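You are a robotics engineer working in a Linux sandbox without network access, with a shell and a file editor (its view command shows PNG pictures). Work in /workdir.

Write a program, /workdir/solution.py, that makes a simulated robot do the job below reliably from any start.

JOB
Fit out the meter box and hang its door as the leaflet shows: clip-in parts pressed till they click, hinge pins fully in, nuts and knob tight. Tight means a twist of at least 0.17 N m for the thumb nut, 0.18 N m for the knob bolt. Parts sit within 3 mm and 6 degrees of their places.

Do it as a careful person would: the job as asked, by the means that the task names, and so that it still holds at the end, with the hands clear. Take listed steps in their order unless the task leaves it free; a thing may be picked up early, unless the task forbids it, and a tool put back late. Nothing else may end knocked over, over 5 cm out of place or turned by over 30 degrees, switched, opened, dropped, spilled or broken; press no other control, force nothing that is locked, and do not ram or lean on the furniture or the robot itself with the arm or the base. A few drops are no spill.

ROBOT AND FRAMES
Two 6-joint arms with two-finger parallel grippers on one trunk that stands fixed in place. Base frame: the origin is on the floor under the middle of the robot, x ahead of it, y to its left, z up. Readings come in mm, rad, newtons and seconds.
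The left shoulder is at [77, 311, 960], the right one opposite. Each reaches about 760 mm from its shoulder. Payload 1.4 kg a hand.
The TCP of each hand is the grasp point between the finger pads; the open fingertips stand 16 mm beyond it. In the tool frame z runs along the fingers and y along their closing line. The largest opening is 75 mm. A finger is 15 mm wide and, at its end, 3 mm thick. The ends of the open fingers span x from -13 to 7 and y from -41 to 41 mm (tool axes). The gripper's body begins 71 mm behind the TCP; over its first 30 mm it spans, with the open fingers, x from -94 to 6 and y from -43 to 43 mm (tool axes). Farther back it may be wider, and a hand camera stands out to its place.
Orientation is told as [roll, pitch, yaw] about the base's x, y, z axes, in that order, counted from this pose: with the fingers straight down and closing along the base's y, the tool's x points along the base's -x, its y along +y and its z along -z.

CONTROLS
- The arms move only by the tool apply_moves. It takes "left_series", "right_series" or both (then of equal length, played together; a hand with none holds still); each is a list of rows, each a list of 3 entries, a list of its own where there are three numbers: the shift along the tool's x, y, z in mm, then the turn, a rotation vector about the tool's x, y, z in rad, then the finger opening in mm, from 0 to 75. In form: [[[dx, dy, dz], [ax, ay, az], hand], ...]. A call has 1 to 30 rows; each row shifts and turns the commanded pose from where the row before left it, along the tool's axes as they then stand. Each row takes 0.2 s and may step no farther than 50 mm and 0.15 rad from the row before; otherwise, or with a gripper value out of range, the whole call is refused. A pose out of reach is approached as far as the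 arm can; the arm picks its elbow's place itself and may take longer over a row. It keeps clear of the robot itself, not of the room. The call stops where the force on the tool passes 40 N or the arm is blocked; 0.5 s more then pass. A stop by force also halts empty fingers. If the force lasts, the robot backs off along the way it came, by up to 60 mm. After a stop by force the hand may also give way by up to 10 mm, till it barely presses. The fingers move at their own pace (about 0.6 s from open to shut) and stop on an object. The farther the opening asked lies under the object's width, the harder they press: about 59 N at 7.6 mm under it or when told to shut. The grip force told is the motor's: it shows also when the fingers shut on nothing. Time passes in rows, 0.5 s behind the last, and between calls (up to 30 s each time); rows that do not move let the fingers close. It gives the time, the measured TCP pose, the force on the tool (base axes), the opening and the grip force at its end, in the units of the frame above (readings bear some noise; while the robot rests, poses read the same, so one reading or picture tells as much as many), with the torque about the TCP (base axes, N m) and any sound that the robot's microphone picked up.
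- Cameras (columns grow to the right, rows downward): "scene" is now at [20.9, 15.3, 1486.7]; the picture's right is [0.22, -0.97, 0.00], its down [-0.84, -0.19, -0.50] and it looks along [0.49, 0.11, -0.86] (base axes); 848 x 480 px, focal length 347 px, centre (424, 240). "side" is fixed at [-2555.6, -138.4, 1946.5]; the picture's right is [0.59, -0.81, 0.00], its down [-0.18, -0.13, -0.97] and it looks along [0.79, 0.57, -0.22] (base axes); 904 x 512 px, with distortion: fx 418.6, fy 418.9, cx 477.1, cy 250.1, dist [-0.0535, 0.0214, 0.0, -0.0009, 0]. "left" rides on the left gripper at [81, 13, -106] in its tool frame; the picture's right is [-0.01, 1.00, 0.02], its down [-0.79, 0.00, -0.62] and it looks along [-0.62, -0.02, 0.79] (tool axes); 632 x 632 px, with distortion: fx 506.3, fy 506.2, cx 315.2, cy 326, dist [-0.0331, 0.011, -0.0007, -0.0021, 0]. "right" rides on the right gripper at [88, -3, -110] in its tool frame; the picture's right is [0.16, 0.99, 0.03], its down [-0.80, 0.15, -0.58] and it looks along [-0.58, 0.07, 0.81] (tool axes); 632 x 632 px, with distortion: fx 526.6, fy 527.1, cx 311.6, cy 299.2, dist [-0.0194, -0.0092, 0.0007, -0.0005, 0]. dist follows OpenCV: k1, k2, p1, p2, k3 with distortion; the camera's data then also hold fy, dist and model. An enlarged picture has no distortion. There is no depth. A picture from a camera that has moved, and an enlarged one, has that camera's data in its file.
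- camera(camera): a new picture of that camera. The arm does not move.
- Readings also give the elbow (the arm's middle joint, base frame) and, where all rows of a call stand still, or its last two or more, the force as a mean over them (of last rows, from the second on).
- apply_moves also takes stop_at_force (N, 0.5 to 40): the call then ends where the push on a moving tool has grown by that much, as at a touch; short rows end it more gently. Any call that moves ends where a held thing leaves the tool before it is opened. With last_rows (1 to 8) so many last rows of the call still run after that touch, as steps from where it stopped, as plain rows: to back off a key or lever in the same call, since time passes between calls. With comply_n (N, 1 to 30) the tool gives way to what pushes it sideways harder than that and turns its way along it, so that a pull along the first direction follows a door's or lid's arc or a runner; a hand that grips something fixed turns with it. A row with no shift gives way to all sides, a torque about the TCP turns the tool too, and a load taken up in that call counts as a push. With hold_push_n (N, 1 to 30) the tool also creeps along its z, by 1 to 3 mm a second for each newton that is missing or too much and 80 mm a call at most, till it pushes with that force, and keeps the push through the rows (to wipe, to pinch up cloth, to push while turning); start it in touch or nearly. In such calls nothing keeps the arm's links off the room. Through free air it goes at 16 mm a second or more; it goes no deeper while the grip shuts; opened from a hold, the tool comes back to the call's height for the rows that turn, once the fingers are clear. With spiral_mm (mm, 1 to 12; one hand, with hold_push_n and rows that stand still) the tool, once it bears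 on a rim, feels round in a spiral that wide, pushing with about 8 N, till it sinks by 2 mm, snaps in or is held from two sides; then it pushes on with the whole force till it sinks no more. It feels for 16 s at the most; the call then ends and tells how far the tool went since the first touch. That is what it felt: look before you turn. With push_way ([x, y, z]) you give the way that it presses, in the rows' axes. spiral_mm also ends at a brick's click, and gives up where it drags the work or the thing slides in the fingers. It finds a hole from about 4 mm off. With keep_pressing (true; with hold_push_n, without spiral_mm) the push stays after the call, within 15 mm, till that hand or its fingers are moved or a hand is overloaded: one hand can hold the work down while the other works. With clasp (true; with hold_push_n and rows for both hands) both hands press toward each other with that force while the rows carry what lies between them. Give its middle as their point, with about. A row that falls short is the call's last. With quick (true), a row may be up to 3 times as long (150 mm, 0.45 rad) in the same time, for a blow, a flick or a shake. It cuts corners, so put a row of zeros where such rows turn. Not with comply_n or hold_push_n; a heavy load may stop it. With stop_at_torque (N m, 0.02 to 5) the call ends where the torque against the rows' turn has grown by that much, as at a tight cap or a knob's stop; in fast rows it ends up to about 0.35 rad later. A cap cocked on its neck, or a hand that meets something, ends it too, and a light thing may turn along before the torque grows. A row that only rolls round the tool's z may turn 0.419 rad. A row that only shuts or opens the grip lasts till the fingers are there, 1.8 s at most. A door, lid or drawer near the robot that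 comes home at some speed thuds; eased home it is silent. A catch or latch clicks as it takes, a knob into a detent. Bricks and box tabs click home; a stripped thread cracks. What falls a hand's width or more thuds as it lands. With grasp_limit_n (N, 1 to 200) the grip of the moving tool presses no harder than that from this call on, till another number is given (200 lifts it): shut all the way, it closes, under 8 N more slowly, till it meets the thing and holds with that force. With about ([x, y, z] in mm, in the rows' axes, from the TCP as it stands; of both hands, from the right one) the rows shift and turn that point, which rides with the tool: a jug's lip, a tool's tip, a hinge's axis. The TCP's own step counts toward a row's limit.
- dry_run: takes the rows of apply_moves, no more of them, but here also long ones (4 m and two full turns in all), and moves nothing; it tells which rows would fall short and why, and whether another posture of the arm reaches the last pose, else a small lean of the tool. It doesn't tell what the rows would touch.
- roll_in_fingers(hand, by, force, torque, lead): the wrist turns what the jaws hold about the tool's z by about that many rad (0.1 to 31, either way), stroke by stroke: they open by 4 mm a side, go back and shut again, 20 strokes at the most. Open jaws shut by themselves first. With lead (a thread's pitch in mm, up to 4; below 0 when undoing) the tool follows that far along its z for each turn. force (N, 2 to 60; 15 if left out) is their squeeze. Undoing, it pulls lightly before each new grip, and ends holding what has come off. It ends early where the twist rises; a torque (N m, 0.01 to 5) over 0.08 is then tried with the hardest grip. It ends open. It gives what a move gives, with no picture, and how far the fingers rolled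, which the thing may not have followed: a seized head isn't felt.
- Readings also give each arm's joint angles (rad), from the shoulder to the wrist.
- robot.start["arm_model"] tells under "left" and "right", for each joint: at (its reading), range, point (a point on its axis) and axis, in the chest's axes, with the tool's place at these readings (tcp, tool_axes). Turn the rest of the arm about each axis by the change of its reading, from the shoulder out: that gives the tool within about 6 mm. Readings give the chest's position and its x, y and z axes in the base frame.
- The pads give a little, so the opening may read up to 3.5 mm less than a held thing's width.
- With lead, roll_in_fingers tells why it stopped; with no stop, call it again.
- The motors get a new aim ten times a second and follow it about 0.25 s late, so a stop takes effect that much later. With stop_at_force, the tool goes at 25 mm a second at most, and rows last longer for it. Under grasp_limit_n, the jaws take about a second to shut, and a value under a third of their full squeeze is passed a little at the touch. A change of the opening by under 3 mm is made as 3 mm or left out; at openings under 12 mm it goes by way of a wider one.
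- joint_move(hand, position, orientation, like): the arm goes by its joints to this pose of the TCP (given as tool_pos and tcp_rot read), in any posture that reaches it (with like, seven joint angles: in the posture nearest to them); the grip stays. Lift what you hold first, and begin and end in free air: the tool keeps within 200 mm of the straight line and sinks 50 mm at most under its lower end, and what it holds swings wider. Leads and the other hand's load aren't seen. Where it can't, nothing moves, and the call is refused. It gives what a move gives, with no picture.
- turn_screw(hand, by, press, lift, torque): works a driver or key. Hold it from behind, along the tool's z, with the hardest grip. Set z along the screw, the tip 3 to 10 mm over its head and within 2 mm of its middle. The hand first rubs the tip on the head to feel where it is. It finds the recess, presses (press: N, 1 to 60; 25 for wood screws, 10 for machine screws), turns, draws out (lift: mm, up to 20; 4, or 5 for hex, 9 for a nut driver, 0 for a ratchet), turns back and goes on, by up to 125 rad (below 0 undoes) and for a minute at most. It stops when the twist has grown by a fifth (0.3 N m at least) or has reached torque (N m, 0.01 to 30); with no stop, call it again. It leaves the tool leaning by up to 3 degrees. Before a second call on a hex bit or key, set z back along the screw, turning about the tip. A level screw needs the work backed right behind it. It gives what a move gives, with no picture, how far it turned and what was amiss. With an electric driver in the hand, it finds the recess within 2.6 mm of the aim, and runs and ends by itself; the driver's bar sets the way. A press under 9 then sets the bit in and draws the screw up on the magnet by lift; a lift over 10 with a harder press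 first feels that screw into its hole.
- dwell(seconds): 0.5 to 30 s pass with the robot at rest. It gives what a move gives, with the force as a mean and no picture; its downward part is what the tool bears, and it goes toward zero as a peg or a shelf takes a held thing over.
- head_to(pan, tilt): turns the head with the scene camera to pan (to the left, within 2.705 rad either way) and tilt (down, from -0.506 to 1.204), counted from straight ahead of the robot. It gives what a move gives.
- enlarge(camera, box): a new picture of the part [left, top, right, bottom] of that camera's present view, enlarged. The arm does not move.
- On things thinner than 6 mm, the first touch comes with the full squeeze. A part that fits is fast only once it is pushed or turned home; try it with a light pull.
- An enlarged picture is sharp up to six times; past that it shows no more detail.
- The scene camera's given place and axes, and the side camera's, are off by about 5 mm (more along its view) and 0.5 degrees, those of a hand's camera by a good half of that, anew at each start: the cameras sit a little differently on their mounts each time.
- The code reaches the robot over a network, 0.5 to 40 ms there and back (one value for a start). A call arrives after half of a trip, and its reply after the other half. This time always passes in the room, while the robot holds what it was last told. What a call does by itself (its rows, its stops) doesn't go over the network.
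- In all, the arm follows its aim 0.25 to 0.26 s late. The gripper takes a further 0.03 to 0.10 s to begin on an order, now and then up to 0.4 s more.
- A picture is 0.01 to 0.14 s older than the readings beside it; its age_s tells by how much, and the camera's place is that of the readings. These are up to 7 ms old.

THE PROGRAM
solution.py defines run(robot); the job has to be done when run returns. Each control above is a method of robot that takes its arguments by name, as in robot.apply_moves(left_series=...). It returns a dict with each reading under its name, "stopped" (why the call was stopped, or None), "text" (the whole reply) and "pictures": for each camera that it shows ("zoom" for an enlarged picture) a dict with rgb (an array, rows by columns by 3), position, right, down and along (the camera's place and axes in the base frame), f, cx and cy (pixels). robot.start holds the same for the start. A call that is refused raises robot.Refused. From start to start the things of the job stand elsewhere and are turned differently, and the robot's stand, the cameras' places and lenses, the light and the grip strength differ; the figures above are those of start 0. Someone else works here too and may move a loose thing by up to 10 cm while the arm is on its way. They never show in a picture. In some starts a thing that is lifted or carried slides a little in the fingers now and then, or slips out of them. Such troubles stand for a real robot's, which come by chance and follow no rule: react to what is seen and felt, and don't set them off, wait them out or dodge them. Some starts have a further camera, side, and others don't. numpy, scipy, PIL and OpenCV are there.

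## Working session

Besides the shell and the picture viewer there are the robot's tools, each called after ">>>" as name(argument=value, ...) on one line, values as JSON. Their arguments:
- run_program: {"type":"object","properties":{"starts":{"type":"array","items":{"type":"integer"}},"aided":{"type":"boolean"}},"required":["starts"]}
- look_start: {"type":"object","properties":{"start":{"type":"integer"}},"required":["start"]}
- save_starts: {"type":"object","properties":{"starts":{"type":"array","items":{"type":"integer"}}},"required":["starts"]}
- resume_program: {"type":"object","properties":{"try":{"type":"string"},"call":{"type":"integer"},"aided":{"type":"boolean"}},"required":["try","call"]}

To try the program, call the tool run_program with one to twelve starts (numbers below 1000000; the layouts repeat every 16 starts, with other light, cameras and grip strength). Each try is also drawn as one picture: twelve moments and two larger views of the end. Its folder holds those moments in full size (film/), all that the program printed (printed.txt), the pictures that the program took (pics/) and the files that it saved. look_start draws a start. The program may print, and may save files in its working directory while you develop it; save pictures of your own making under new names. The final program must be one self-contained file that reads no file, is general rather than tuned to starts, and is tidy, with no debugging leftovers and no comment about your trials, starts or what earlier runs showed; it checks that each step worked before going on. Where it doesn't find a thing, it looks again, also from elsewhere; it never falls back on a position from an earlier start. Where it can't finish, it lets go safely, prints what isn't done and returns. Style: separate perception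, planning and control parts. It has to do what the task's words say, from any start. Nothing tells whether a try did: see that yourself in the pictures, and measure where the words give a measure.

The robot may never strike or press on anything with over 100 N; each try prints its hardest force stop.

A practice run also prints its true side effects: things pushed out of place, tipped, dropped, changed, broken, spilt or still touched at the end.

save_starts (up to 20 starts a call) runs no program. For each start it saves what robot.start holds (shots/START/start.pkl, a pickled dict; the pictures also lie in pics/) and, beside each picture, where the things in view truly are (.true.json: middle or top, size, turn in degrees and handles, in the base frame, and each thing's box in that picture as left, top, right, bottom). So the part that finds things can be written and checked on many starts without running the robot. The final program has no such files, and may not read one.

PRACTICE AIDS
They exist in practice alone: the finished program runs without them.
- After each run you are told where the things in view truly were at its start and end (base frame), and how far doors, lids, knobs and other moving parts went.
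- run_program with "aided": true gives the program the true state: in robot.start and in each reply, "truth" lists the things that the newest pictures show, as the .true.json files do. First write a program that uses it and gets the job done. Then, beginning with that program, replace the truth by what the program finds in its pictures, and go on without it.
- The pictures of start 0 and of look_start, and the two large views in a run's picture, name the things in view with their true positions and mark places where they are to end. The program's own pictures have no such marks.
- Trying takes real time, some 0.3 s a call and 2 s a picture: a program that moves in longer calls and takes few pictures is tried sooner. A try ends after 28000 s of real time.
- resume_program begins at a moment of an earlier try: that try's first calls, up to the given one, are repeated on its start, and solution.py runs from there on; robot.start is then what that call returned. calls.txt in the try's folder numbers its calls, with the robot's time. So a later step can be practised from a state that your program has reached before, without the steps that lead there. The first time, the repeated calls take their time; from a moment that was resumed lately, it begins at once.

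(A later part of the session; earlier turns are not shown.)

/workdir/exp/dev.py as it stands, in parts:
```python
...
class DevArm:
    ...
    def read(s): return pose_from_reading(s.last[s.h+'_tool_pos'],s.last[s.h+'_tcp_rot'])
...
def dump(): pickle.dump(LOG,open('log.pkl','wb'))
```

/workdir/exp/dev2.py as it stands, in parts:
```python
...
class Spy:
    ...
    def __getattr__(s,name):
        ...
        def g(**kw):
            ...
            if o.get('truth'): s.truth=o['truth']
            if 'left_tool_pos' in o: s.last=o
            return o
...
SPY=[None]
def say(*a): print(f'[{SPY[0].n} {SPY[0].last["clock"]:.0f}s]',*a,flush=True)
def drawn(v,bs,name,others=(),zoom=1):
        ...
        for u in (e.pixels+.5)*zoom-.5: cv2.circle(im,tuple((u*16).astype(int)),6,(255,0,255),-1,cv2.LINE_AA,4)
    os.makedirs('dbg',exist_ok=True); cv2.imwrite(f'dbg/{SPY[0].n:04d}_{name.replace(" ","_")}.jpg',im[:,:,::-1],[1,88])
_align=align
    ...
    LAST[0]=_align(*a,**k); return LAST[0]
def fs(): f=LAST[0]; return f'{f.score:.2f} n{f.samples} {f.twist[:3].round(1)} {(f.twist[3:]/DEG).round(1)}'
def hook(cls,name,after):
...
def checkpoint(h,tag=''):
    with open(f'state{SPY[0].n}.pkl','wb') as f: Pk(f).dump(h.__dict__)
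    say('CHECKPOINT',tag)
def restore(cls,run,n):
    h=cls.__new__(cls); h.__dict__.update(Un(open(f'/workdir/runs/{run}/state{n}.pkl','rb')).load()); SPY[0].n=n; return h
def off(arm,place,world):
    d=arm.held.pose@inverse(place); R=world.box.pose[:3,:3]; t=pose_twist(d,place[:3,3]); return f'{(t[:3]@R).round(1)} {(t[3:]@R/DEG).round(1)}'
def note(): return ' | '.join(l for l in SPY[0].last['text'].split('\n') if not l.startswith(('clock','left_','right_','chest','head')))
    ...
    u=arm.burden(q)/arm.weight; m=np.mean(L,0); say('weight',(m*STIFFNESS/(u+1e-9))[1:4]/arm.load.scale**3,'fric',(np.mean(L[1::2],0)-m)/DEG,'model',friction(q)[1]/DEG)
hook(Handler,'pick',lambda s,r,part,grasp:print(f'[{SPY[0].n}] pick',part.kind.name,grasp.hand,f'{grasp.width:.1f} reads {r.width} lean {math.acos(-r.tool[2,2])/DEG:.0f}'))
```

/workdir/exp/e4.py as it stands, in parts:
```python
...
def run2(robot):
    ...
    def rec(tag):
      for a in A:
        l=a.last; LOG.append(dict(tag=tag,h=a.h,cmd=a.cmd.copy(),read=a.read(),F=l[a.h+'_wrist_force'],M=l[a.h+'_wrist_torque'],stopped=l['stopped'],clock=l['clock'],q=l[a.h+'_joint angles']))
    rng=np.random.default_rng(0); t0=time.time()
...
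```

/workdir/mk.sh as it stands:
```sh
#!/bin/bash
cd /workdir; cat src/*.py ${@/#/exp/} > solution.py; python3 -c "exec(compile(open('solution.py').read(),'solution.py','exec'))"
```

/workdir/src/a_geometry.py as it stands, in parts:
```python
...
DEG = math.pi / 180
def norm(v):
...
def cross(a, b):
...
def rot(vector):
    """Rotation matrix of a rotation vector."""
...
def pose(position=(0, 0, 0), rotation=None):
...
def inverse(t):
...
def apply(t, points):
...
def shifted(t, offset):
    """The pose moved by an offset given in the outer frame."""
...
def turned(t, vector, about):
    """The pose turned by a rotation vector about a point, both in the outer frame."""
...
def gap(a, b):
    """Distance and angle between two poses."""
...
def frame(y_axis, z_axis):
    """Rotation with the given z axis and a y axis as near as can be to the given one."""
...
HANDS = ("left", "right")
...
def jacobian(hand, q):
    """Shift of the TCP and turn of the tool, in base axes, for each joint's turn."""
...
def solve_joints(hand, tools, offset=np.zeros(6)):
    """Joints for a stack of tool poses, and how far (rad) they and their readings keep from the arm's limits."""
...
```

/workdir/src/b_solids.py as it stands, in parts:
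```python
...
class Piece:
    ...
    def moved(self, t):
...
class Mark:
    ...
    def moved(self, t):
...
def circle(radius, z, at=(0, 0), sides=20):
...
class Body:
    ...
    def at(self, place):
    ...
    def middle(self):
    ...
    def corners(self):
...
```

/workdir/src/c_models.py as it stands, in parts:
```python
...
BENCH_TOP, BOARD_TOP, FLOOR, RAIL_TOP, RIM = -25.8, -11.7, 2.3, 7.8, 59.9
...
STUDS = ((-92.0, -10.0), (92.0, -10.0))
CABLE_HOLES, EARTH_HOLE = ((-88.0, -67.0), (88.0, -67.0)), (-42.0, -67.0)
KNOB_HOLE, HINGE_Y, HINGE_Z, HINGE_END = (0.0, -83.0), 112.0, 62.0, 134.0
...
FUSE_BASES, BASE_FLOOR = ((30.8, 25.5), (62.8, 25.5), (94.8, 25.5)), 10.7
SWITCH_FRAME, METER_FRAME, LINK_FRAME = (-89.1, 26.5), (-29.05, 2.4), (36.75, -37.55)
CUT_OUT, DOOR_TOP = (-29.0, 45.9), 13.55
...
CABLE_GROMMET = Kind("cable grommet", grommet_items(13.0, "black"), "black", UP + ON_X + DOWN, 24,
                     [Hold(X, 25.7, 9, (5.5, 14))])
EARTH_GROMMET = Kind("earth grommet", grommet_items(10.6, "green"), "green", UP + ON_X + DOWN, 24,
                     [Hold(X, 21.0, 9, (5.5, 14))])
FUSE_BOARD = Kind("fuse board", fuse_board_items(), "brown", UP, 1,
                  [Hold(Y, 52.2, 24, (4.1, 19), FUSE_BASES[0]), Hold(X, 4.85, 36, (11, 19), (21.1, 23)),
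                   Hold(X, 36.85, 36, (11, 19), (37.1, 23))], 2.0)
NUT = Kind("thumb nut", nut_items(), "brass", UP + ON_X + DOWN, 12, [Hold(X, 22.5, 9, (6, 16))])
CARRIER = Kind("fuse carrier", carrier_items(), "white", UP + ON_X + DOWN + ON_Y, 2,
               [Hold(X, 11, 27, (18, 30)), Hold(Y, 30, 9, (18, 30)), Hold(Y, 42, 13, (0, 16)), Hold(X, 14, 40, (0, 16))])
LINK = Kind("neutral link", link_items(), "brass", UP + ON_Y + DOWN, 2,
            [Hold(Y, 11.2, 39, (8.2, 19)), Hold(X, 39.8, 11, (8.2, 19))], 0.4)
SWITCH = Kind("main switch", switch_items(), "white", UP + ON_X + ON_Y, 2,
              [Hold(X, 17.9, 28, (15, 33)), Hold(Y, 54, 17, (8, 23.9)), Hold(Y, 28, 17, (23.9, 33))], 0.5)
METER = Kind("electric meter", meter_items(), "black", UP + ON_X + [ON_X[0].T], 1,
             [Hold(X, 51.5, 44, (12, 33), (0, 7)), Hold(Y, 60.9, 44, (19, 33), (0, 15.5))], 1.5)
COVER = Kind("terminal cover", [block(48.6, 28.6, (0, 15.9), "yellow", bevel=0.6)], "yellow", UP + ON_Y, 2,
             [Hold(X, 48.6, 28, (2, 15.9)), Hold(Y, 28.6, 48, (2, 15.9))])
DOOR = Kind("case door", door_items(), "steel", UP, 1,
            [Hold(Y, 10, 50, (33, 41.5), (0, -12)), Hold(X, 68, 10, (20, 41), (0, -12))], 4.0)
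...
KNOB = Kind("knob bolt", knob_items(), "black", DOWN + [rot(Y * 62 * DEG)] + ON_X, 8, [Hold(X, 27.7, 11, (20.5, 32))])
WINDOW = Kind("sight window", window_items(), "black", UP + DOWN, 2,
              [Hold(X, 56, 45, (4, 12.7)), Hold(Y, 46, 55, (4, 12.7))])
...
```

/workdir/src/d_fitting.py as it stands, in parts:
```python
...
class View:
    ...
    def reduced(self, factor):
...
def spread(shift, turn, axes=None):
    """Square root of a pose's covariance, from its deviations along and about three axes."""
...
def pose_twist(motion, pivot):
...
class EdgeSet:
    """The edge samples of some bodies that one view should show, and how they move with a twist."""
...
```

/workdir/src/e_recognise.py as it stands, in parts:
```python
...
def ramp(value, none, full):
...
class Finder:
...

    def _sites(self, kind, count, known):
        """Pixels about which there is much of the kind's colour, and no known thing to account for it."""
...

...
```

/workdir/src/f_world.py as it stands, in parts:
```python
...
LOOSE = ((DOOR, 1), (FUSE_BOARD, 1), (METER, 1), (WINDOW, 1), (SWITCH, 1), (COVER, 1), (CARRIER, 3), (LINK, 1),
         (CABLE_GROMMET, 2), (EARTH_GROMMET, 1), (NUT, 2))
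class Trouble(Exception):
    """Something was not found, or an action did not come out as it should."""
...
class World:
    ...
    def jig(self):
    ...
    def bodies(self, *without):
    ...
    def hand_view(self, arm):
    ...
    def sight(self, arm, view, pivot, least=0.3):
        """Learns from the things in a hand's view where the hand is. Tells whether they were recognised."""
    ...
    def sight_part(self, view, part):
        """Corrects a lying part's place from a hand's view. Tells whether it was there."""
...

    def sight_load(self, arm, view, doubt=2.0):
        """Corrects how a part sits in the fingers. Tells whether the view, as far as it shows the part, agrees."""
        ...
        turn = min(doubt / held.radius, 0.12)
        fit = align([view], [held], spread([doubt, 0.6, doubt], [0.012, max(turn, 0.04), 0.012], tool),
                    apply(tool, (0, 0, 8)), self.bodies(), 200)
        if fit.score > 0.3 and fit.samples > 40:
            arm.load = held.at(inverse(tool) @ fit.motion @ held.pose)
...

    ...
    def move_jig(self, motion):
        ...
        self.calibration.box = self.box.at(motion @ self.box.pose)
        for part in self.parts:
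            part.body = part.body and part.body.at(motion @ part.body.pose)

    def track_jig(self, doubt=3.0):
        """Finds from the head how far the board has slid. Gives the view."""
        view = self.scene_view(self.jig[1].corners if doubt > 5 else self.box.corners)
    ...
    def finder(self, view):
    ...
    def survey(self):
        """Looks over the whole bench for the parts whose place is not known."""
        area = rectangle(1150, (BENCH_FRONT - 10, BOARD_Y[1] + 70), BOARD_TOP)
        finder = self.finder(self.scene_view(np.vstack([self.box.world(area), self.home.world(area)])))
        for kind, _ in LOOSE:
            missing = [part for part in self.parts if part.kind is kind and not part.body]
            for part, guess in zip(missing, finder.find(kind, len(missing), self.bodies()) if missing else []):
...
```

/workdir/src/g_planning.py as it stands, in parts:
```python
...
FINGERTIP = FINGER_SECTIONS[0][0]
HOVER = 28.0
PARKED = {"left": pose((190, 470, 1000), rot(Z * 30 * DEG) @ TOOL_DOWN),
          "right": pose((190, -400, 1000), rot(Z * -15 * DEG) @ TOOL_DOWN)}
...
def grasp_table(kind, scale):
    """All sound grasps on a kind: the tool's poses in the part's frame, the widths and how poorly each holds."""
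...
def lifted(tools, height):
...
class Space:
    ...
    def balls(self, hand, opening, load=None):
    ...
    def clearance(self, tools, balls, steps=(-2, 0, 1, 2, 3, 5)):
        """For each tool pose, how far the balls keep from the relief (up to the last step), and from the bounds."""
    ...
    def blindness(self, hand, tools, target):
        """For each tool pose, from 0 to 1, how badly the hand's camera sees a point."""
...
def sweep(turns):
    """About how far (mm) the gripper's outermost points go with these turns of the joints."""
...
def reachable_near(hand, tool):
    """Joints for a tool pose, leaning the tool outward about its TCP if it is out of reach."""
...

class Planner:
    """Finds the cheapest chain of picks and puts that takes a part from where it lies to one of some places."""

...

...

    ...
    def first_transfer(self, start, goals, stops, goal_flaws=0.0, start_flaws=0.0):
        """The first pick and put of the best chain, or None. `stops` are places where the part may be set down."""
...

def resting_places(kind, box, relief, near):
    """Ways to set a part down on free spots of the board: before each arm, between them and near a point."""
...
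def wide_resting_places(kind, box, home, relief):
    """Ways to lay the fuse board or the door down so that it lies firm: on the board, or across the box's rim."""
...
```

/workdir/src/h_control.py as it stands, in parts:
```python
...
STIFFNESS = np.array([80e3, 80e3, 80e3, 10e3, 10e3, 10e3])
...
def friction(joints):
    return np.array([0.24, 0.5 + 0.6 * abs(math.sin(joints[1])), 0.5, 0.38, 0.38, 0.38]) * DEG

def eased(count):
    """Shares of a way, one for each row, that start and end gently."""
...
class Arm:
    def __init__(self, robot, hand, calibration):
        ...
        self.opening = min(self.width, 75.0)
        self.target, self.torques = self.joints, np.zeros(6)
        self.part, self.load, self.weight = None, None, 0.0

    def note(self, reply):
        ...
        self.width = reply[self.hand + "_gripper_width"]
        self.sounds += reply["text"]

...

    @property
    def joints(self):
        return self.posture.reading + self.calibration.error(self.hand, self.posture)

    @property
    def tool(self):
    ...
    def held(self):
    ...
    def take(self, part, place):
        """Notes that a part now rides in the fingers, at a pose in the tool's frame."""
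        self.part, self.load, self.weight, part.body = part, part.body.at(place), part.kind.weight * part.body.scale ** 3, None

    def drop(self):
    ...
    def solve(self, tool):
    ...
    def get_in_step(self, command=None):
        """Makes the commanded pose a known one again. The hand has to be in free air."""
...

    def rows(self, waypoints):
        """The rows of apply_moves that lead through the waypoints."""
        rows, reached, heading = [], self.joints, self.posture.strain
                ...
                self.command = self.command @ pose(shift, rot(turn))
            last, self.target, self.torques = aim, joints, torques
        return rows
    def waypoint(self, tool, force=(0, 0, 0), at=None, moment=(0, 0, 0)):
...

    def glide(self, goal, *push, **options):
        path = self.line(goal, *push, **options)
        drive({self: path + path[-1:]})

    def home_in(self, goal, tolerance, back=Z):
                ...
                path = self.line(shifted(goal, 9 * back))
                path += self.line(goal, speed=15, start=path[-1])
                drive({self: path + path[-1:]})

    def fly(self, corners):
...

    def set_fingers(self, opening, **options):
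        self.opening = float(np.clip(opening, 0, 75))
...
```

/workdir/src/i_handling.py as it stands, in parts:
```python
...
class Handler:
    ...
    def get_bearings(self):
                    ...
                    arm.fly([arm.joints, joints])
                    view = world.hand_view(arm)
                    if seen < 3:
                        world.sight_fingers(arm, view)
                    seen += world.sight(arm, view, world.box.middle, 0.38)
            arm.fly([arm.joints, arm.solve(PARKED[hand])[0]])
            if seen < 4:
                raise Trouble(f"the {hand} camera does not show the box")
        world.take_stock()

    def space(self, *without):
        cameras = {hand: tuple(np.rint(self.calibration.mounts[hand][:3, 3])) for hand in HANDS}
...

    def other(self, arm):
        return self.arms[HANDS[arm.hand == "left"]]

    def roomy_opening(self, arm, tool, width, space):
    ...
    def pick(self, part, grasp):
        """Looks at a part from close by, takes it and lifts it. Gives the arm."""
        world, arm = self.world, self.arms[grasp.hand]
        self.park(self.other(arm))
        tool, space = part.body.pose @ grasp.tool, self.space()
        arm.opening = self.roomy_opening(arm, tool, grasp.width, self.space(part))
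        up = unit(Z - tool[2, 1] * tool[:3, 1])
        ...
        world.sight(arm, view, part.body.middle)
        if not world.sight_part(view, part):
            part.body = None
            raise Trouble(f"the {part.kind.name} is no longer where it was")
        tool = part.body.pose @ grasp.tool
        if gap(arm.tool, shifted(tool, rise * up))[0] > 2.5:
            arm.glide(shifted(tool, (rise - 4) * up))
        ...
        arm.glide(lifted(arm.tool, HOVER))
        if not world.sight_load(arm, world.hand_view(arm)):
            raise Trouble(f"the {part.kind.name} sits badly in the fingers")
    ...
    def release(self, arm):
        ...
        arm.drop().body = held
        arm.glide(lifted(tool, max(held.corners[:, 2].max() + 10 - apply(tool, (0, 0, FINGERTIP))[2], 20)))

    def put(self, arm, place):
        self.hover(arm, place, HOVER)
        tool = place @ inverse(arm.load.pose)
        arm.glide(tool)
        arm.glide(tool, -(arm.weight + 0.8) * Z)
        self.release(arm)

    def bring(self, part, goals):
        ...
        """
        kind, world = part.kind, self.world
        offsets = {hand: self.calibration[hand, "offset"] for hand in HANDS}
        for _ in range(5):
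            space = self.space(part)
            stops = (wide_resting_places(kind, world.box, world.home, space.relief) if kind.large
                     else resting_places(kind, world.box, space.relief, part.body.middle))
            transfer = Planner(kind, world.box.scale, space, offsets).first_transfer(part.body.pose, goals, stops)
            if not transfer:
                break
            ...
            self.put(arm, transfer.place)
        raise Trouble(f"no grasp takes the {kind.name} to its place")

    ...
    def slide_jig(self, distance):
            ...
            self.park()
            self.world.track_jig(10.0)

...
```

View /tmp/p.png

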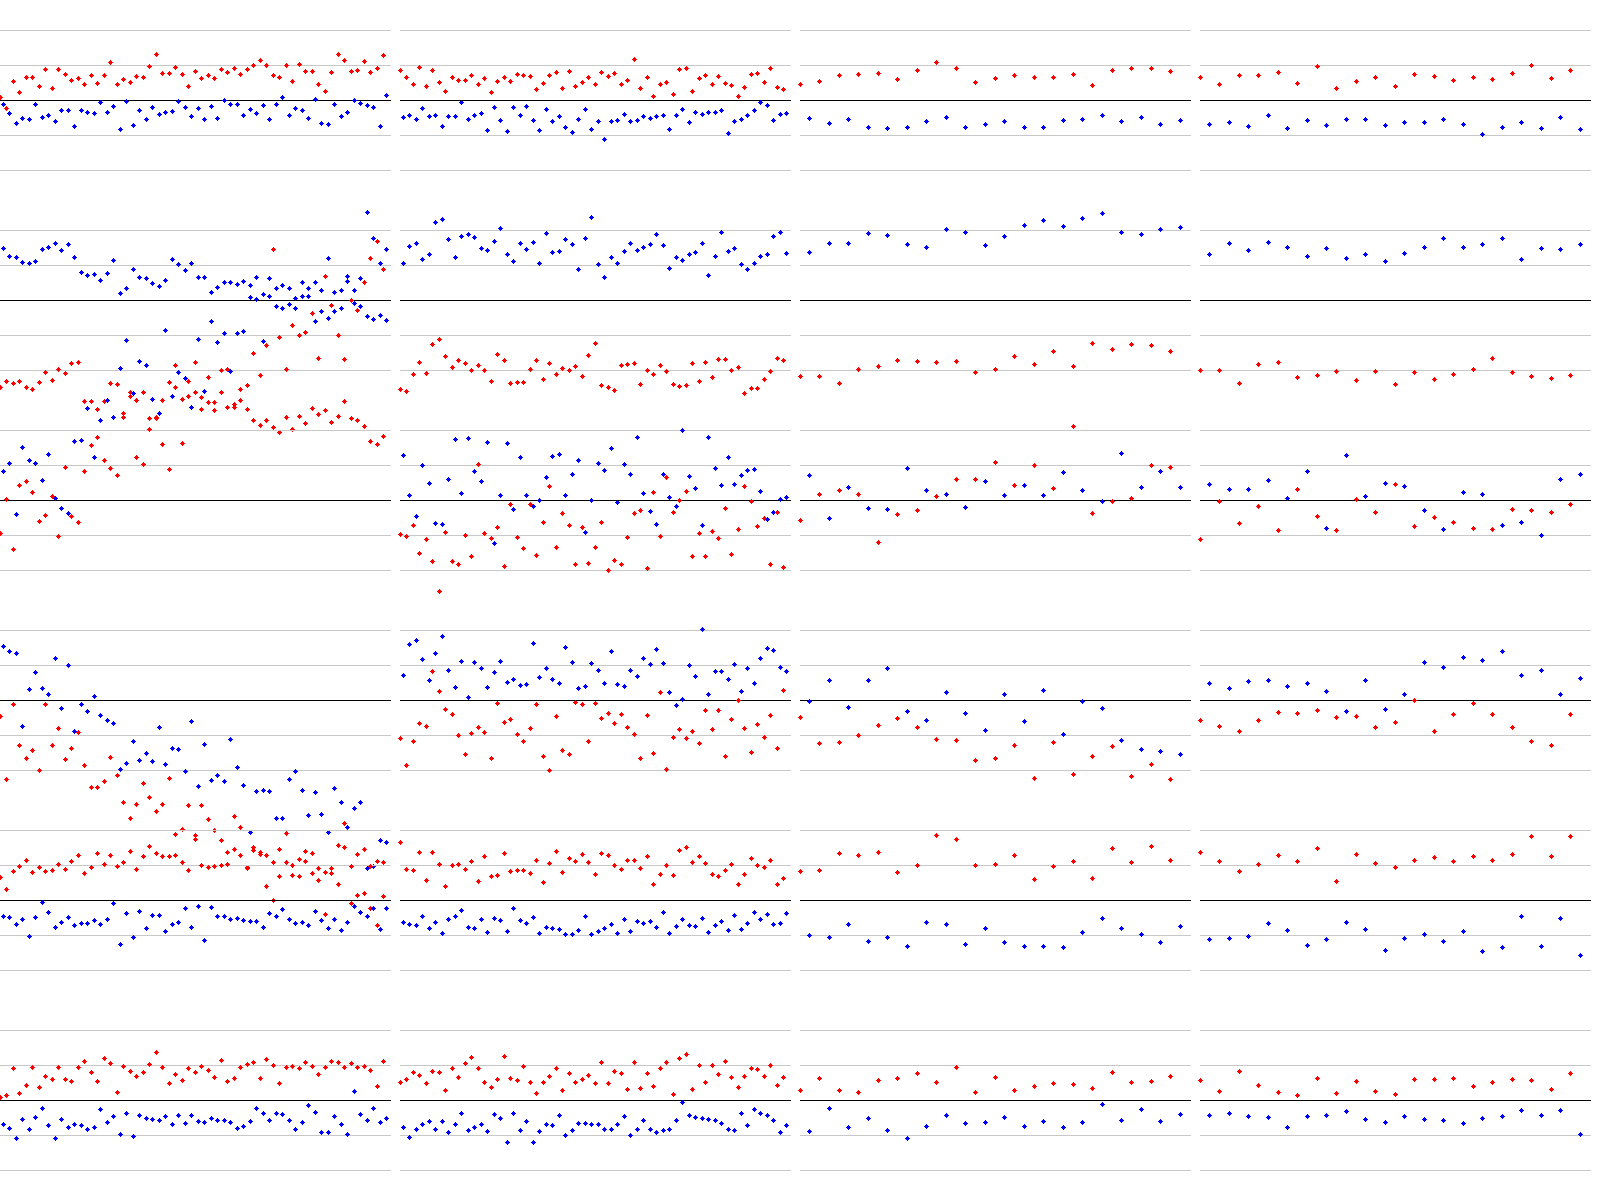

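```bash
cd /workdir
python3 - <<'E'
p='/workdir/src/h_control.py'; s=open(p).read()
s=s.replace("[0.24, 0.5 + 0.6 * abs(math.sin(joints[1])), 0.5, 0.38, 0.38, 0.38]","[0.28, 0.52 + 0.62 * abs(math.sin(joints[1])), 0.35, 0.35, 0.42, 0.34]")
s=s.replace('''        self.target, self.torques = self.joints, np.zeros(6)
        self.part, self.load, self.weight = None, None, 0.0
''','''        self.target, self.torques, self.heading = self.joints, np.zeros(6), np.zeros(6)
        self.part, self.load, self.weight, self.grip = None, None, 0.0, 0.0
''')
s=s.replace('''        self.part, self.load, self.weight, part.body = part, part.body.at(place), part.kind.weight * part.body.scale ** 3, None
''','''        self.weight, self.grip, self.sounds = part.kind.weight * part.body.scale ** 3, self.width, ""
        self.part, self.load, part.body = part, part.body.at(place), None
''')
s=s.replace("last, self.target, self.torques = aim, joints, torques","last, self.target, self.torques, self.heading = aim, joints, torques, heading")
s=s.replace('''    def rows(self, waypoints):''','''    def twist(self, point):
        """The moment (N m, clockwise from above) that the hand exerts about a point, by how far the joints lag."""
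        reading, motion = self.posture.reading, jacobian(self.hand, self.joints)
        lag = solve_joints(self.hand, self.command)[0] - reading - self.heading * friction(reading)
        motion[:3] += cross(motion[3:].T, point - self.tool[:3, 3]).T
        give, likely = motion / STIFFNESS, np.diag([2.0, 2.0, 3.0, 150, 150, 1000]) ** 2
        scatter = np.diag(np.array([0.14, 0.3, 0.4, 0.3, 0.16, 0.14]) * DEG) ** 2
        return -(likely @ give @ np.linalg.solve(give.T @ likely @ give + scatter, lag))[5] / 1000

    def rows(self, waypoints):''')
s=s.replace('''        path = self.line(goal, *push, **options)
        drive({self: path + path[-1:]})
''','''        self.follow(self.line(goal, *push, **options))
''')
s=s.replace('''    def glide(self, goal''','''    def follow(self, path):
        drive({self: path + path[-1:]})

    def glide(self, goal''')
s=s.replace('''                path += self.line(goal, speed=15, start=path[-1])
                drive({self: path + path[-1:]})
''','''                self.follow(path + self.line(goal, speed=15, start=path[-1]))
''')
s=s.replace('''    def set_fingers(''','''    def rise(self, height):
        self.fly([self.target, reachable_near(self.hand, lifted(self.tool, height))])

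    def set_fingers(''')
s=s.replace('''        self.sounds += reply["text"]''','''        self.sounds += "".join(line for line in reply["text"].splitlines() if "heard" in line)''')
open(p,'w').write(s)

p='/workdir/src/f_world.py'; s=open(p).read()
s=s.replace('''        fit = align([view], [held], spread([doubt, 0.6, doubt], [0.012, max(turn, 0.04), 0.012], tool),
                    apply(tool, (0, 0, 8)), self.bodies(), 200)
''','''        across = spread([doubt, 0.6, 0.15 * doubt ** 2], 0, frame(tool[:3, 1], held.middle - view.eye))
        fit = align([view], [held], across + spread(0, [0.012, max(turn, 0.04), 0.012], tool),
                    apply(tool, (0, 0, 8)), self.bodies(), 200)
''')
s=s.replace('''    def sight_load(self''','''    def sight_depth(self, view, part, axis=Z):
        """Corrects how deep a part sits in its seat. Tells whether it is seen there, or None if the seat is hidden."""
        doubt = spread([0.4, 0.4, 2.5], [0.005, 0.005, 0.15 if part.kind.round else 0.005], frame(X + Y, axis))
        fit = align([view], [part.body], doubt, None, self.bodies(part))
        if fit.samples < 25:
            return None
        if fit.score > 0.3:
            part.body = part.body.at(shifted(part.body.pose, axis * (fit.twist[:3] @ axis)))
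        return fit.score > 0.3

    def sight_load(self''')
s=s.replace('''        """Looks over the whole bench for the parts whose place is not known."""''','''        """Looks over the whole bench for the parts whose place is not known, or that have left it."""''')
s=s.replace('''        for kind, _ in LOOSE:
            missing''','''        for part in self.parts:
            if part.body and not part.fitted and not finder.confirms(part.body, self.bodies(part)):
                part.body = None
        for kind in dict.fromkeys(part.kind for part in self.parts):
            missing''')
open(p,'w').write(s)

p='/workdir/src/e_recognise.py'; s=open(p).read()
s=s.replace('''    def _sites(self''','''    def confirms(self, body, known):
        """Whether a body is still seen where it was, or would be hidden there."""
        fit = align([self.view], [body], spread([2.0, 2.0, 0.5], min(1.5 / body.radius, 0.08)), None, known, 40)
        return fit.score > 0.33 or fit.samples < 25

    def _sites(self''')
open(p,'w').write(s)

p='/workdir/src/g_planning.py'; s=open(p).read()
s=s.replace('''def resting_places(''','''def turning_stroke(kind, scale, place, space, offsets):
    """The best hand, and its tool's poses through one clockwise stroke, to turn a part about its upright axis."""
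    tools, widths, flaws = grasp_table(kind, scale)
    some = (tools[:, 0, 1] > 0.999) & (tools[:, 2, 2] < -0.6) & (flaws < flaws.min() + 1.2)
    count = round(2 * math.pi / STROKE_STEP)
    turns = place @ np.array([pose(rotation=rot(-Z * k * STROKE_STEP)) for k in range(count)])
    best, most = None, -math.inf
    for hand, (tool, flaw) in itertools.product(HANDS, zip(tools[some], flaws[some])):
        poses = turns @ tool
        good = solve_joints(hand, [poses, lifted(poses, 15)], offsets[hand])[1].min(0) > 0.13
        if good.sum() > 4:
            good[good] = space.clearance(poses[good], space.balls(hand, widths[0] + STROKE_PLAY)).min(1) > 0.9
            lengths = [min(np.argmin(np.append(np.roll(good, -first), False)), 25) for first in range(count)]
            first = int(np.argmax(lengths))
            merit = math.log(lengths[first] + 1) - 0.7 * flaw - 2.0 * math.acos(max(-tool[2, 2], 0) - 1e-9)
            if lengths[first] > 4 and merit > most:
                best, most = (hand, np.roll(poses, -first, 0)[:lengths[first]], widths[0]), merit
    return best


def resting_places(''',1)
s=s.replace('''HOVER = 28.0
''','''HOVER, STROKE_STEP, STROKE_PLAY = 28.0, 7.5 * DEG, 12.0
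''')
open(p,'w').write(s)

p='/workdir/src/i_handling.py'; s=open(p).read()
s=s.replace('''    def other(self, arm):
        return self.arms[HANDS[arm.hand == "left"]]
''','''    def call_up(self, hand):
        """Parks the other arm, and uses the free view that this gives to see whether the box has moved."""
        other = self.arms[HANDS[hand == "left"]]
        if gap(other.tool, PARKED[other.hand])[0] > 60:
            self.park()
            self.world.track_jig()
        return self.arms[hand]
''')
s=s.replace('''        world, arm = self.world, self.arms[grasp.hand]
        self.park(self.other(arm))
''','''        world, arm = self.world, self.call_up(grasp.hand)
''')
s=s.replace("        tool, space = part.body.pose @ grasp.tool, self.space()\n","        tool = part.body.pose @ grasp.tool\n")
s=s.replace('''        arm.glide(lifted(tool, max(held.corners[:, 2].max() + 10 - apply(tool, (0, 0, FINGERTIP))[2], 20)))

    def put(self, arm, place):
        self.hover(arm, place, HOVER)
        tool = place @ inverse(arm.load.pose)
        arm.glide(tool)
        arm.glide(tool, -(arm.weight + 0.8) * Z)
        self.release(arm)
''','''        arm.glide(lifted(tool, 15))
        arm.rise(max(held.corners[:, 2].max() + 14 - apply(arm.tool, (0, 0, FINGERTIP))[2], 8))

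    def lower(self, arm, place):
        tool = place @ inverse(arm.load.pose)
        path = arm.line(tool)
        arm.follow(path + arm.line(tool, -(arm.weight + 0.8) * Z, place[:3, 3], start=path[-1]))
        self.release(arm)

    def put(self, arm, place):
        part = arm.part
        self.hover(arm, place, HOVER)
        self.lower(arm, place)
        self.look_at(arm, part)

    def look_at(self, arm, part):
        view = self.world.hand_view(arm)
        self.world.sight(arm, view, part.body.middle)
        if not self.world.sight_part(view, part):
            part.body = None
            raise Trouble(f"the {part.kind.name} is no longer where it was")

    def stops(self, part, near):
        """The places where a part may be set down."""
        box, relief = self.world.box, self.space(part).relief
        if part.kind.large:
            return wide_resting_places(part.kind, box, self.world.home, relief)
        return resting_places(part.kind, box, relief, near)

    def get_clear(self, arm):
        """After trouble: eases off, sets down what the hand still holds and parks it."""
        if not arm.in_step:
            arm.get_in_step()
        if gap(arm.tool, PARKED[arm.hand])[0] < 60 and not arm.part:
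            return
        arm.fly([arm.target, arm.joints])
        if arm.part and (arm.width < 0.5 * arm.grip or arm.part.fitted):
            arm.drop()
        if not arm.part and arm.width > 3:
            arm.set_fingers(max(arm.opening, arm.width + 8))
        arm.rise(35)
        if arm.part:
            places = (np.array(self.stops(arm.part, arm.held.middle))[:, None] @ arm.part.kind.alike).reshape(-1, 4, 4)
            place = places[nearest_pose(arm.hand, arm.joints, places @ inverse(arm.load.pose), self.space(), arm.width + 8)]
            self.travel(arm, lifted(place @ inverse(arm.load.pose), HOVER))
            self.lower(arm, place)
        self.park(arm)
''')
s=s.replace('''        view = world.hand_view(arm)
        world.sight(arm, view, part.body.middle)
        if not world.sight_part(view, part):
            part.body = None
            raise Trouble(f"the {part.kind.name} is no longer where it was")
        tool = part.body.pose @ grasp.tool
''','''        self.look_at(arm, part)
        tool = part.body.pose @ grasp.tool
''',1)
s=s.replace('''        kind, world = part.kind, self.world
        offsets = {hand: self.calibration[hand, "offset"] for hand in HANDS}
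        for _ in range(5):
            space = self.space(part)
            stops = (wide_resting_places(kind, world.box, world.home, space.relief) if kind.large
                     else resting_places(kind, world.box, space.relief, part.body.middle))
            transfer = Planner(kind, world.box.scale, space, offsets).first_transfer(part.body.pose, goals, stops)
''','''        for _ in range(5):
            planner = Planner(part.kind, self.world.box.scale, self.space(part), self.offsets)
            transfer = planner.first_transfer(part.body.pose, goals, self.stops(part, part.body.middle))
''')
s=s.replace("no grasp takes the {kind.name}","no grasp takes the {part.kind.name}")
s=s.replace('''    def space(self, *without):''','''    @property
    def offsets(self):
        return {hand: self.calibration[hand, "offset"] for hand in HANDS}

    def space(self, *without):''')
open(p,'w').write(s)

p='/workdir/src/g_planning.py'; s=open(p).read()
s=s.replace('''class Planner:''','''def nearest_pose(hand, joints, tools, space, opening):
    """Which of some tool poses is in reach, keeps clear of things and is nearest to a posture."""
    postures, margins = solve_joints(hand, tools)
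    costs = np.array([sweep(posture - joints) for posture in postures]) + 2e4 * np.maximum(0.16 - margins, 0)
    costs += 1e3 * ramp(tools[:, 2, 2], -0.5, 0)
    some = np.argsort(costs)[:200]
    free = space.clearance(tools[some], space.balls(hand, opening)).min(1)
    return some[np.argmin(costs[some] + 400 * np.maximum(2 - free, 0))]


class Planner:''')
open(p,'w').write(s)
E
cat > src/j_job.py <<'E'


# ======================================================================================
# Control, part 3: fitting the parts, in the leaflet's order.
# ======================================================================================

Step = collections.namedtuple("Step", "kind seat entry fastening")
PANEL = np.array([0, 27.5, RAIL_TOP])
STEPS = (  # `entry` is the height over its seat at which a part that is off centre is stopped.
    *(Step(CABLE_GROMMET, (*at, -3.2), 5.5, "clip") for at in CABLE_HOLES),
    Step(EARTH_GROMMET, (*EARTH_HOLE, -3.2), 5.5, "clip"),
    Step(FUSE_BOARD, PANEL, 14.2, None),
    *(Step(NUT, (*at, RAIL_TOP + 4.1), 11.0, "thread") for at in STUDS),
    *(Step(CARRIER, PANEL + (*at, BASE_FLOOR), 8.3, "clip") for at in FUSE_BASES),
    Step(LINK, PANEL + (*LINK_FRAME, 4.1), 5.0, "clip"),
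    Step(SWITCH, PANEL + (*SWITCH_FRAME, 4.1), 5.0, "clip"),
    Step(METER, PANEL + (*METER_FRAME, 4.1), 5.0, "clip"),
    Step(COVER, PANEL + (*METER_FRAME, 4.1) + (0, -31.45, 7.9), 10.3, "clip"),
    Step(DOOR, (0, 0, 49.0), 11.0, None),
    Step(KNOB, (*KNOB_HOLE, 48.5), 14.0, "thread"),
    Step(WINDOW, (*CUT_OUT, 58.5), 4.0, "clip"))
PITCH, SNUG, TIGHT = 1.0, 0.12, 0.23
WORKING_DISTANCE, LONGEST_PULL = 520.0, 120.0


class Fitter(Handler):
    def persist(self, action, *arguments):
        """Carries out an action; after trouble, frees the hands, looks the bench over and tries again."""
        for tries_left in range(7, -1, -1):
            try:
                return action(*arguments)
            except (Trouble, self.robot.Refused) as trouble:
                if not tries_left:
                    raise
                self.recover(trouble)

    def recover(self, trouble):
        for arm in self.arms.values():
            self.get_clear(arm)
        self.world.track_jig(6.0)
        self.world.survey()

    def clear_the_way(self):
        for part in self.strays():
            self.put_on_board(part)
        self.park()

    def seat_of(self, step):
        return self.world.box.place(pose(step.seat))

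    def fit(self, step):
        """Brings a part to its seat and, if it is clipped, presses it in. Gives the part."""
        seat = self.seat_of(step)
        parts = [part for part in self.world.parts if part.kind is step.kind and part.body and not part.fitted]
        if not parts:
            raise Trouble(f"no {step.kind.name} is to be seen")
        part = min(parts, key=lambda part: norm(part.body.middle - seat[:3, 3]))
        arm, place = self.bring(part, seat @ step.kind.alike)
        self.enter(arm, place, step.entry * self.world.box.scale)
        if step.fastening == "clip":
            self.press_in(arm, place)
        elif not step.fastening:
            self.bed_down(arm, place)
        height = arm.held.pose[2, 3] - place[2, 3]
        self.release(arm)
        part.body, part.fitted = part.body.at(lifted(place, height if step.fastening == "thread" else 0)), True
        return part

    def enter(self, arm, place, entry):
        """Lowers the load with a light push, again and again, till it is past the rim of its seat."""
        if self.space().blindness(arm.hand, lifted([place @ inverse(arm.load.pose)], 15), place[:3, 3] + 15 * Z)[0] > 0.5:
            self.hover(arm, place, entry + 45)
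        self.hover(arm, place, entry + 18)
        for _ in range(12):
            arm.glide(lifted(place @ inverse(arm.load.pose), entry + 7))
            self.check(arm, place)
            tool = place @ inverse(arm.load.pose)
            path = arm.line(lifted(tool, entry), speed=12)
            arm.follow(path + arm.line(lifted(tool, entry / 2), -3 * Z, place[:3, 3], start=path[-1]))
            self.check(arm, place)
            *aside, height = (arm.held.pose - place)[:3, 3]
            if height < entry - 1.6 and norm(aside) < 4 or "snap" in arm.sounds:
                return
        raise Trouble(f"the {arm.part.kind.name} does not enter its seat")

    def press_in(self, arm, place):
        """Presses harder and harder, till the part is heard to snap in."""
        tool = place @ inverse(arm.load.pose)
        for force in (10, 16, 22, 28, 34, 40):
            if "snap" not in arm.sounds:
                arm.glide(tool, -force * Z, place[:3, 3])
        arm.glide(tool)
        if "snap" not in arm.sounds:
            raise Trouble(f"the {arm.part.kind.name} does not click")

    def bed_down(self, arm, place):
        """Pushes a part that only rests in its seat all the way down."""
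        for force in (3, 7, 12):
            arm.glide(place @ inverse(arm.load.pose), -(arm.weight + force) * Z, place[:3, 3])
            self.check(arm, place)
            if np.abs(arm.held.corners - arm.load.at(place).corners)[:, 2].max() < 2.5:
                return arm.glide(place @ inverse(arm.load.pose), -arm.weight * Z, place[:3, 3])
        raise Trouble(f"the {arm.part.kind.name} does not go right down")

    def tighten(self, part, place):
        """Screws a nut or bolt down, stroke by stroke, till it is tight."""
        world, axis = self.world, place[:3, 3]
        plan = turning_stroke(part.kind, world.box.scale, place, self.space(part), self.offsets)
        if not plan:
            raise Trouble(f"no hand can turn the {part.kind.name}")
        arm, stroke, width = self.call_up(plan[0]), plan[1], plan[2]
        arm.opening, twists = width + STROKE_PLAY, [0.0]
        self.travel(arm, lifted(stroke[0], part.body.pose[2, 3] - axis[2] + 22))
        world.sight(arm, world.hand_view(arm), axis)
        height, index = part.body.pose[2, 3] - axis[2], 0
        while sum(twist > TIGHT for twist in twists[-6:]) < 3:
            tools = lifted(stroke, max(height, 0))
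            if height < -4 * PITCH:
                raise Trouble(f"the {part.kind.name} does not come tight")
            if index == len(stroke) - 1:
                arm.set_fingers(width + STROKE_PLAY)
                arm.follow(arm.arc(tools[-1], axis, index * STROKE_STEP))
                index = 0
                world.sight(arm, world.hand_view(arm), axis)
            elif twists[-1] > TIGHT:
                arm.set_fingers(width + STROKE_PLAY)
            if arm.opening:
                arm.home_in(tools[index], 1.8)
                arm.set_fingers(0)
                if not -4.5 < arm.width - width < 3:
                    raise Trouble(f"the fingers missed the {part.kind.name}")
            steps = min(2 if max(twists[-3:]) > SNUG else 6, len(stroke) - 1 - index)
            arm.follow(arm.arc(tools[index], axis, -steps * STROKE_STEP, -1.5 * Z))
            index, height = index + steps, height - PITCH * steps * STROKE_STEP / (2 * math.pi)
            twists.append(arm.twist(axis))
        arm.set_fingers(width + STROKE_PLAY)
        arm.glide(lifted(tools[index], 15))
        arm.rise(12)
        part.body = part.body.at(place)
        view = world.hand_view(arm)
        world.sight(arm, view, axis)
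        world.sight_depth(view, part)
E
python3 - <<'E'
p='/workdir/src/h_control.py'; s=open(p).read()
s=s.replace('''    def follow(self, path):''','''    def arc(self, tool, about, angle, force=(0, 0, 0)):
        """Waypoints that turn the tool about an upright axis, exerting a force there."""
        shares = eased(2 + int(abs(angle) / 0.2))
        return [self.waypoint(turned(tool, share * angle * Z, about), force, about) for share in shares]

    def follow(self, path):''')
open(p,'w').write(s)
E
cat > exp/dev3.py <<'E'


import pickle, time, os, traceback
np.set_printoptions(precision=2,suppress=True,linewidth=200)
class Spy:
    def __init__(s,r): s.r=r; s.start=r.start; s.Refused=r.Refused; s.n=0; s.truth=[]; s.last=r.start; s.t0=time.time()
    def __getattr__(s,name):
        f=getattr(s.r,name)
        def g(**kw):
            s.n+=1; o=f(**kw)
            if o.get('truth'): s.truth=o['truth']
            if 'left_tool_pos' in o:
                s.last=o
                if name=='apply_moves' and note().strip(): log('NOTE',note())
            return o
        return g
SPY=[None]
def stamp(): return f'[{SPY[0].n} {SPY[0].last["clock"]:.0f}s]'
def log(*a): print(stamp(),*a,file=open('log.txt','a'))
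def say(*a): print(stamp(),*a,flush=True); log(*a)
def note(): return ' | '.join(l for l in SPY[0].last['text'].split('\n') if not l.startswith(('clock','left','right','chest','head')))
def tr(name): return [(t['centre'],t['yaw'],t['tilt']) for t in SPY[0].truth if t['name']==name]
def drawn(v,bs,name,others=(),zoom=1):
    im=cv2.resize(v.rgb,None,fx=zoom,fy=zoom,interpolation=cv2.INTER_CUBIC)
    if bs:
        e=EdgeSet(v,bs,others,np.zeros(3),3000)
        for u in (e.pixels+.5)*zoom-.5: cv2.circle(im,tuple((u*16).astype(int)),6,(255,0,255),-1,cv2.LINE_AA,4)
    os.makedirs('dbg',exist_ok=True); cv2.imwrite(f'dbg/{SPY[0].n:04d}_{name.replace(" ","_")}.jpg',im[:,:,::-1],[1,85])
_align=align
LAST=[None]
def align(*a,**k):
    LAST[0]=_align(*a,**k); return LAST[0]
def fs(): f=LAST[0]; return f'{f.score:.2f} n{f.samples} {f.twist[:3].round(1)} {(f.twist[3:]/DEG).round(1)}'
def hook(cls,name,after=None,before=None):
    f=getattr(cls,name)
    def g(s,*a,**k):
        if before: before(s,*a,**k)
        r=f(s,*a,**k)
        if after: after(s,r,*a,**k)
        return r
    setattr(cls,name,g)
def off(arm,place,world):
    d=arm.held.pose@inverse(place); R=world.box.pose[:3,:3]; t=pose_twist(d,place[:3,3]); return f'{(t[:3]@R).round(1)} {(t[3:]@R/DEG).round(1)}'
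def lean(T): return f'{math.acos(np.clip(-T[2,2],-1,1))/DEG:.0f}'
hook(World,'sight',lambda s,r,arm,view,*a,**k: log('   sight',fs()))
hook(World,'sight_part',lambda s,r,view,part,*a,**k:(log('   part',part.kind.name,fs()),drawn(view,[part.body],'part_'+part.kind.name)))
hook(World,'sight_depth',lambda s,r,view,part,*a,**k:(log('   depth',part.kind.name,r,fs()),drawn(view,[part.body],'depth_'+part.kind.name,s.bodies(part))))
def _load(s,r,arm,view,*a,**k):
    log('   load',fs(),'w',arm.width); v=copy.copy(view); v.blockers=v.blockers[:1]; drawn(v,[arm.held]+s.jig[:1]+[p.body for p in s.parts if p.fitted and p.body],'load_'+arm.part.kind.name)
hook(World,'sight_load',_load)
hook(World,'track_jig',lambda s,r,*a,**k:log('   jig',fs(),s.calibration['box']))
FD=[None]
hook(World,'finder',lambda s,r,*a:FD.__setitem__(0,r))
hook(World,'survey',lambda s,r,*a:(log('survey missing',[p.kind.name for p in s.parts if not p.body]),drawn(FD[0].view.reduced(2),[p.body for p in s.parts if p.body and not p.fitted],'survey')))
hook(Finder,'confirms',lambda s,r,body,*a:log('   confirm',body.middle.round(),fs()))
hook(Finder,'find',lambda s,r,kind,*a:log('   find',kind.name,[(round(g.score,2),g.body.middle.round()) for g in r]))
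hook(Arm,'home_in',lambda s,r,goal,*a,**k:log('   home',(s.tool-goal)[:3,3].round(1)))
hook(Arm,'twist',lambda s,r,p:log(f'   twist {r:.2f}',SPY[0].last[s.hand+'_wrist_torque'][2],s.width,lean(s.tool),((solve_joints(s.hand,s.command)[0]-s.posture.reading)/DEG).round(1)))
hook(Arm,'glide',lambda s,r,goal,*a,**k: a and norm(a[0])>5 and log('   push',round(norm(a[0])),(s.tool-goal)[:3,3].round(1),SPY[0].last[s.hand+'_wrist_force']))
hook(Handler,'pick',lambda s,r,part,grasp,*a:log('pick',part.kind.name,grasp.hand,f'{grasp.width:.1f} reads {r.width} lean',lean(r.tool),'grip',SPY[0].last[r.hand+'_grip_force']))
hook(Handler,'check',lambda s,r,arm,place,*a:log('  off',off(arm,place,s.world),'lean',lean(arm.tool)))
hook(Fitter,'recover',None,lambda s,t:(say('TROUBLE',str(t)[:110]),log(''.join(traceback.format_tb(t.__traceback__)[-6:]))))
class Pk(pickle.Pickler):
    def persistent_id(s,o):
        if isinstance(o,Spy): return 'SPY'
        if isinstance(o,(Kind,Shape,type)):
            for k,v in globals().items():
                if v is o: return k
                if isinstance(v,Kind) and v.shape is o: return k+'.shape'
class Un(pickle.Unpickler):
    def persistent_load(s,k): return SPY[0] if k=='SPY' else eval(k)
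def checkpoint(h,tag=''):
    with open(f'state{SPY[0].n}.pkl','wb') as f: Pk(f).dump(h.__dict__)
    log('CHECKPOINT',tag)
def restore(robot,run,n):
    SPY[0]=Spy(robot); h=Fitter.__new__(Fitter); h.__dict__.update(Un(open(f'/workdir/runs/{run}/state{n}.pkl','rb')).load()); SPY[0].n=n; return h
E
cat > exp/f1.py <<'E'
def run(robot):
    robot=SPY[0]=Spy(robot); h=Fitter(robot); w=h.world; h.get_bearings()
    pull=min(w.box.pose[0,3]-WORKING_DISTANCE,LONGEST_PULL)
    h.persist(h.clear_the_way); h.slide_jig(-pull); checkpoint(h,'pulled')
    for i,step in enumerate(STEPS[:14]):
        part=h.persist(h.fit,step); checkpoint(h,f'{i} {step.kind.name}')
        if step.fastening=='thread': h.persist(h.tighten,part,h.seat_of(step)); checkpoint(h,f'{i} tight')
    h.park(); checkpoint(h,'end'); say('done',f'{time.time()-robot.t0:.0f}s real')
E
./mk.sh dev3.py f1.py; df -h /workdir | tail -1; du -sh runs
```

```text
/dev/vda        252G  3.6G   78G   5% /
1.4G	runs
```

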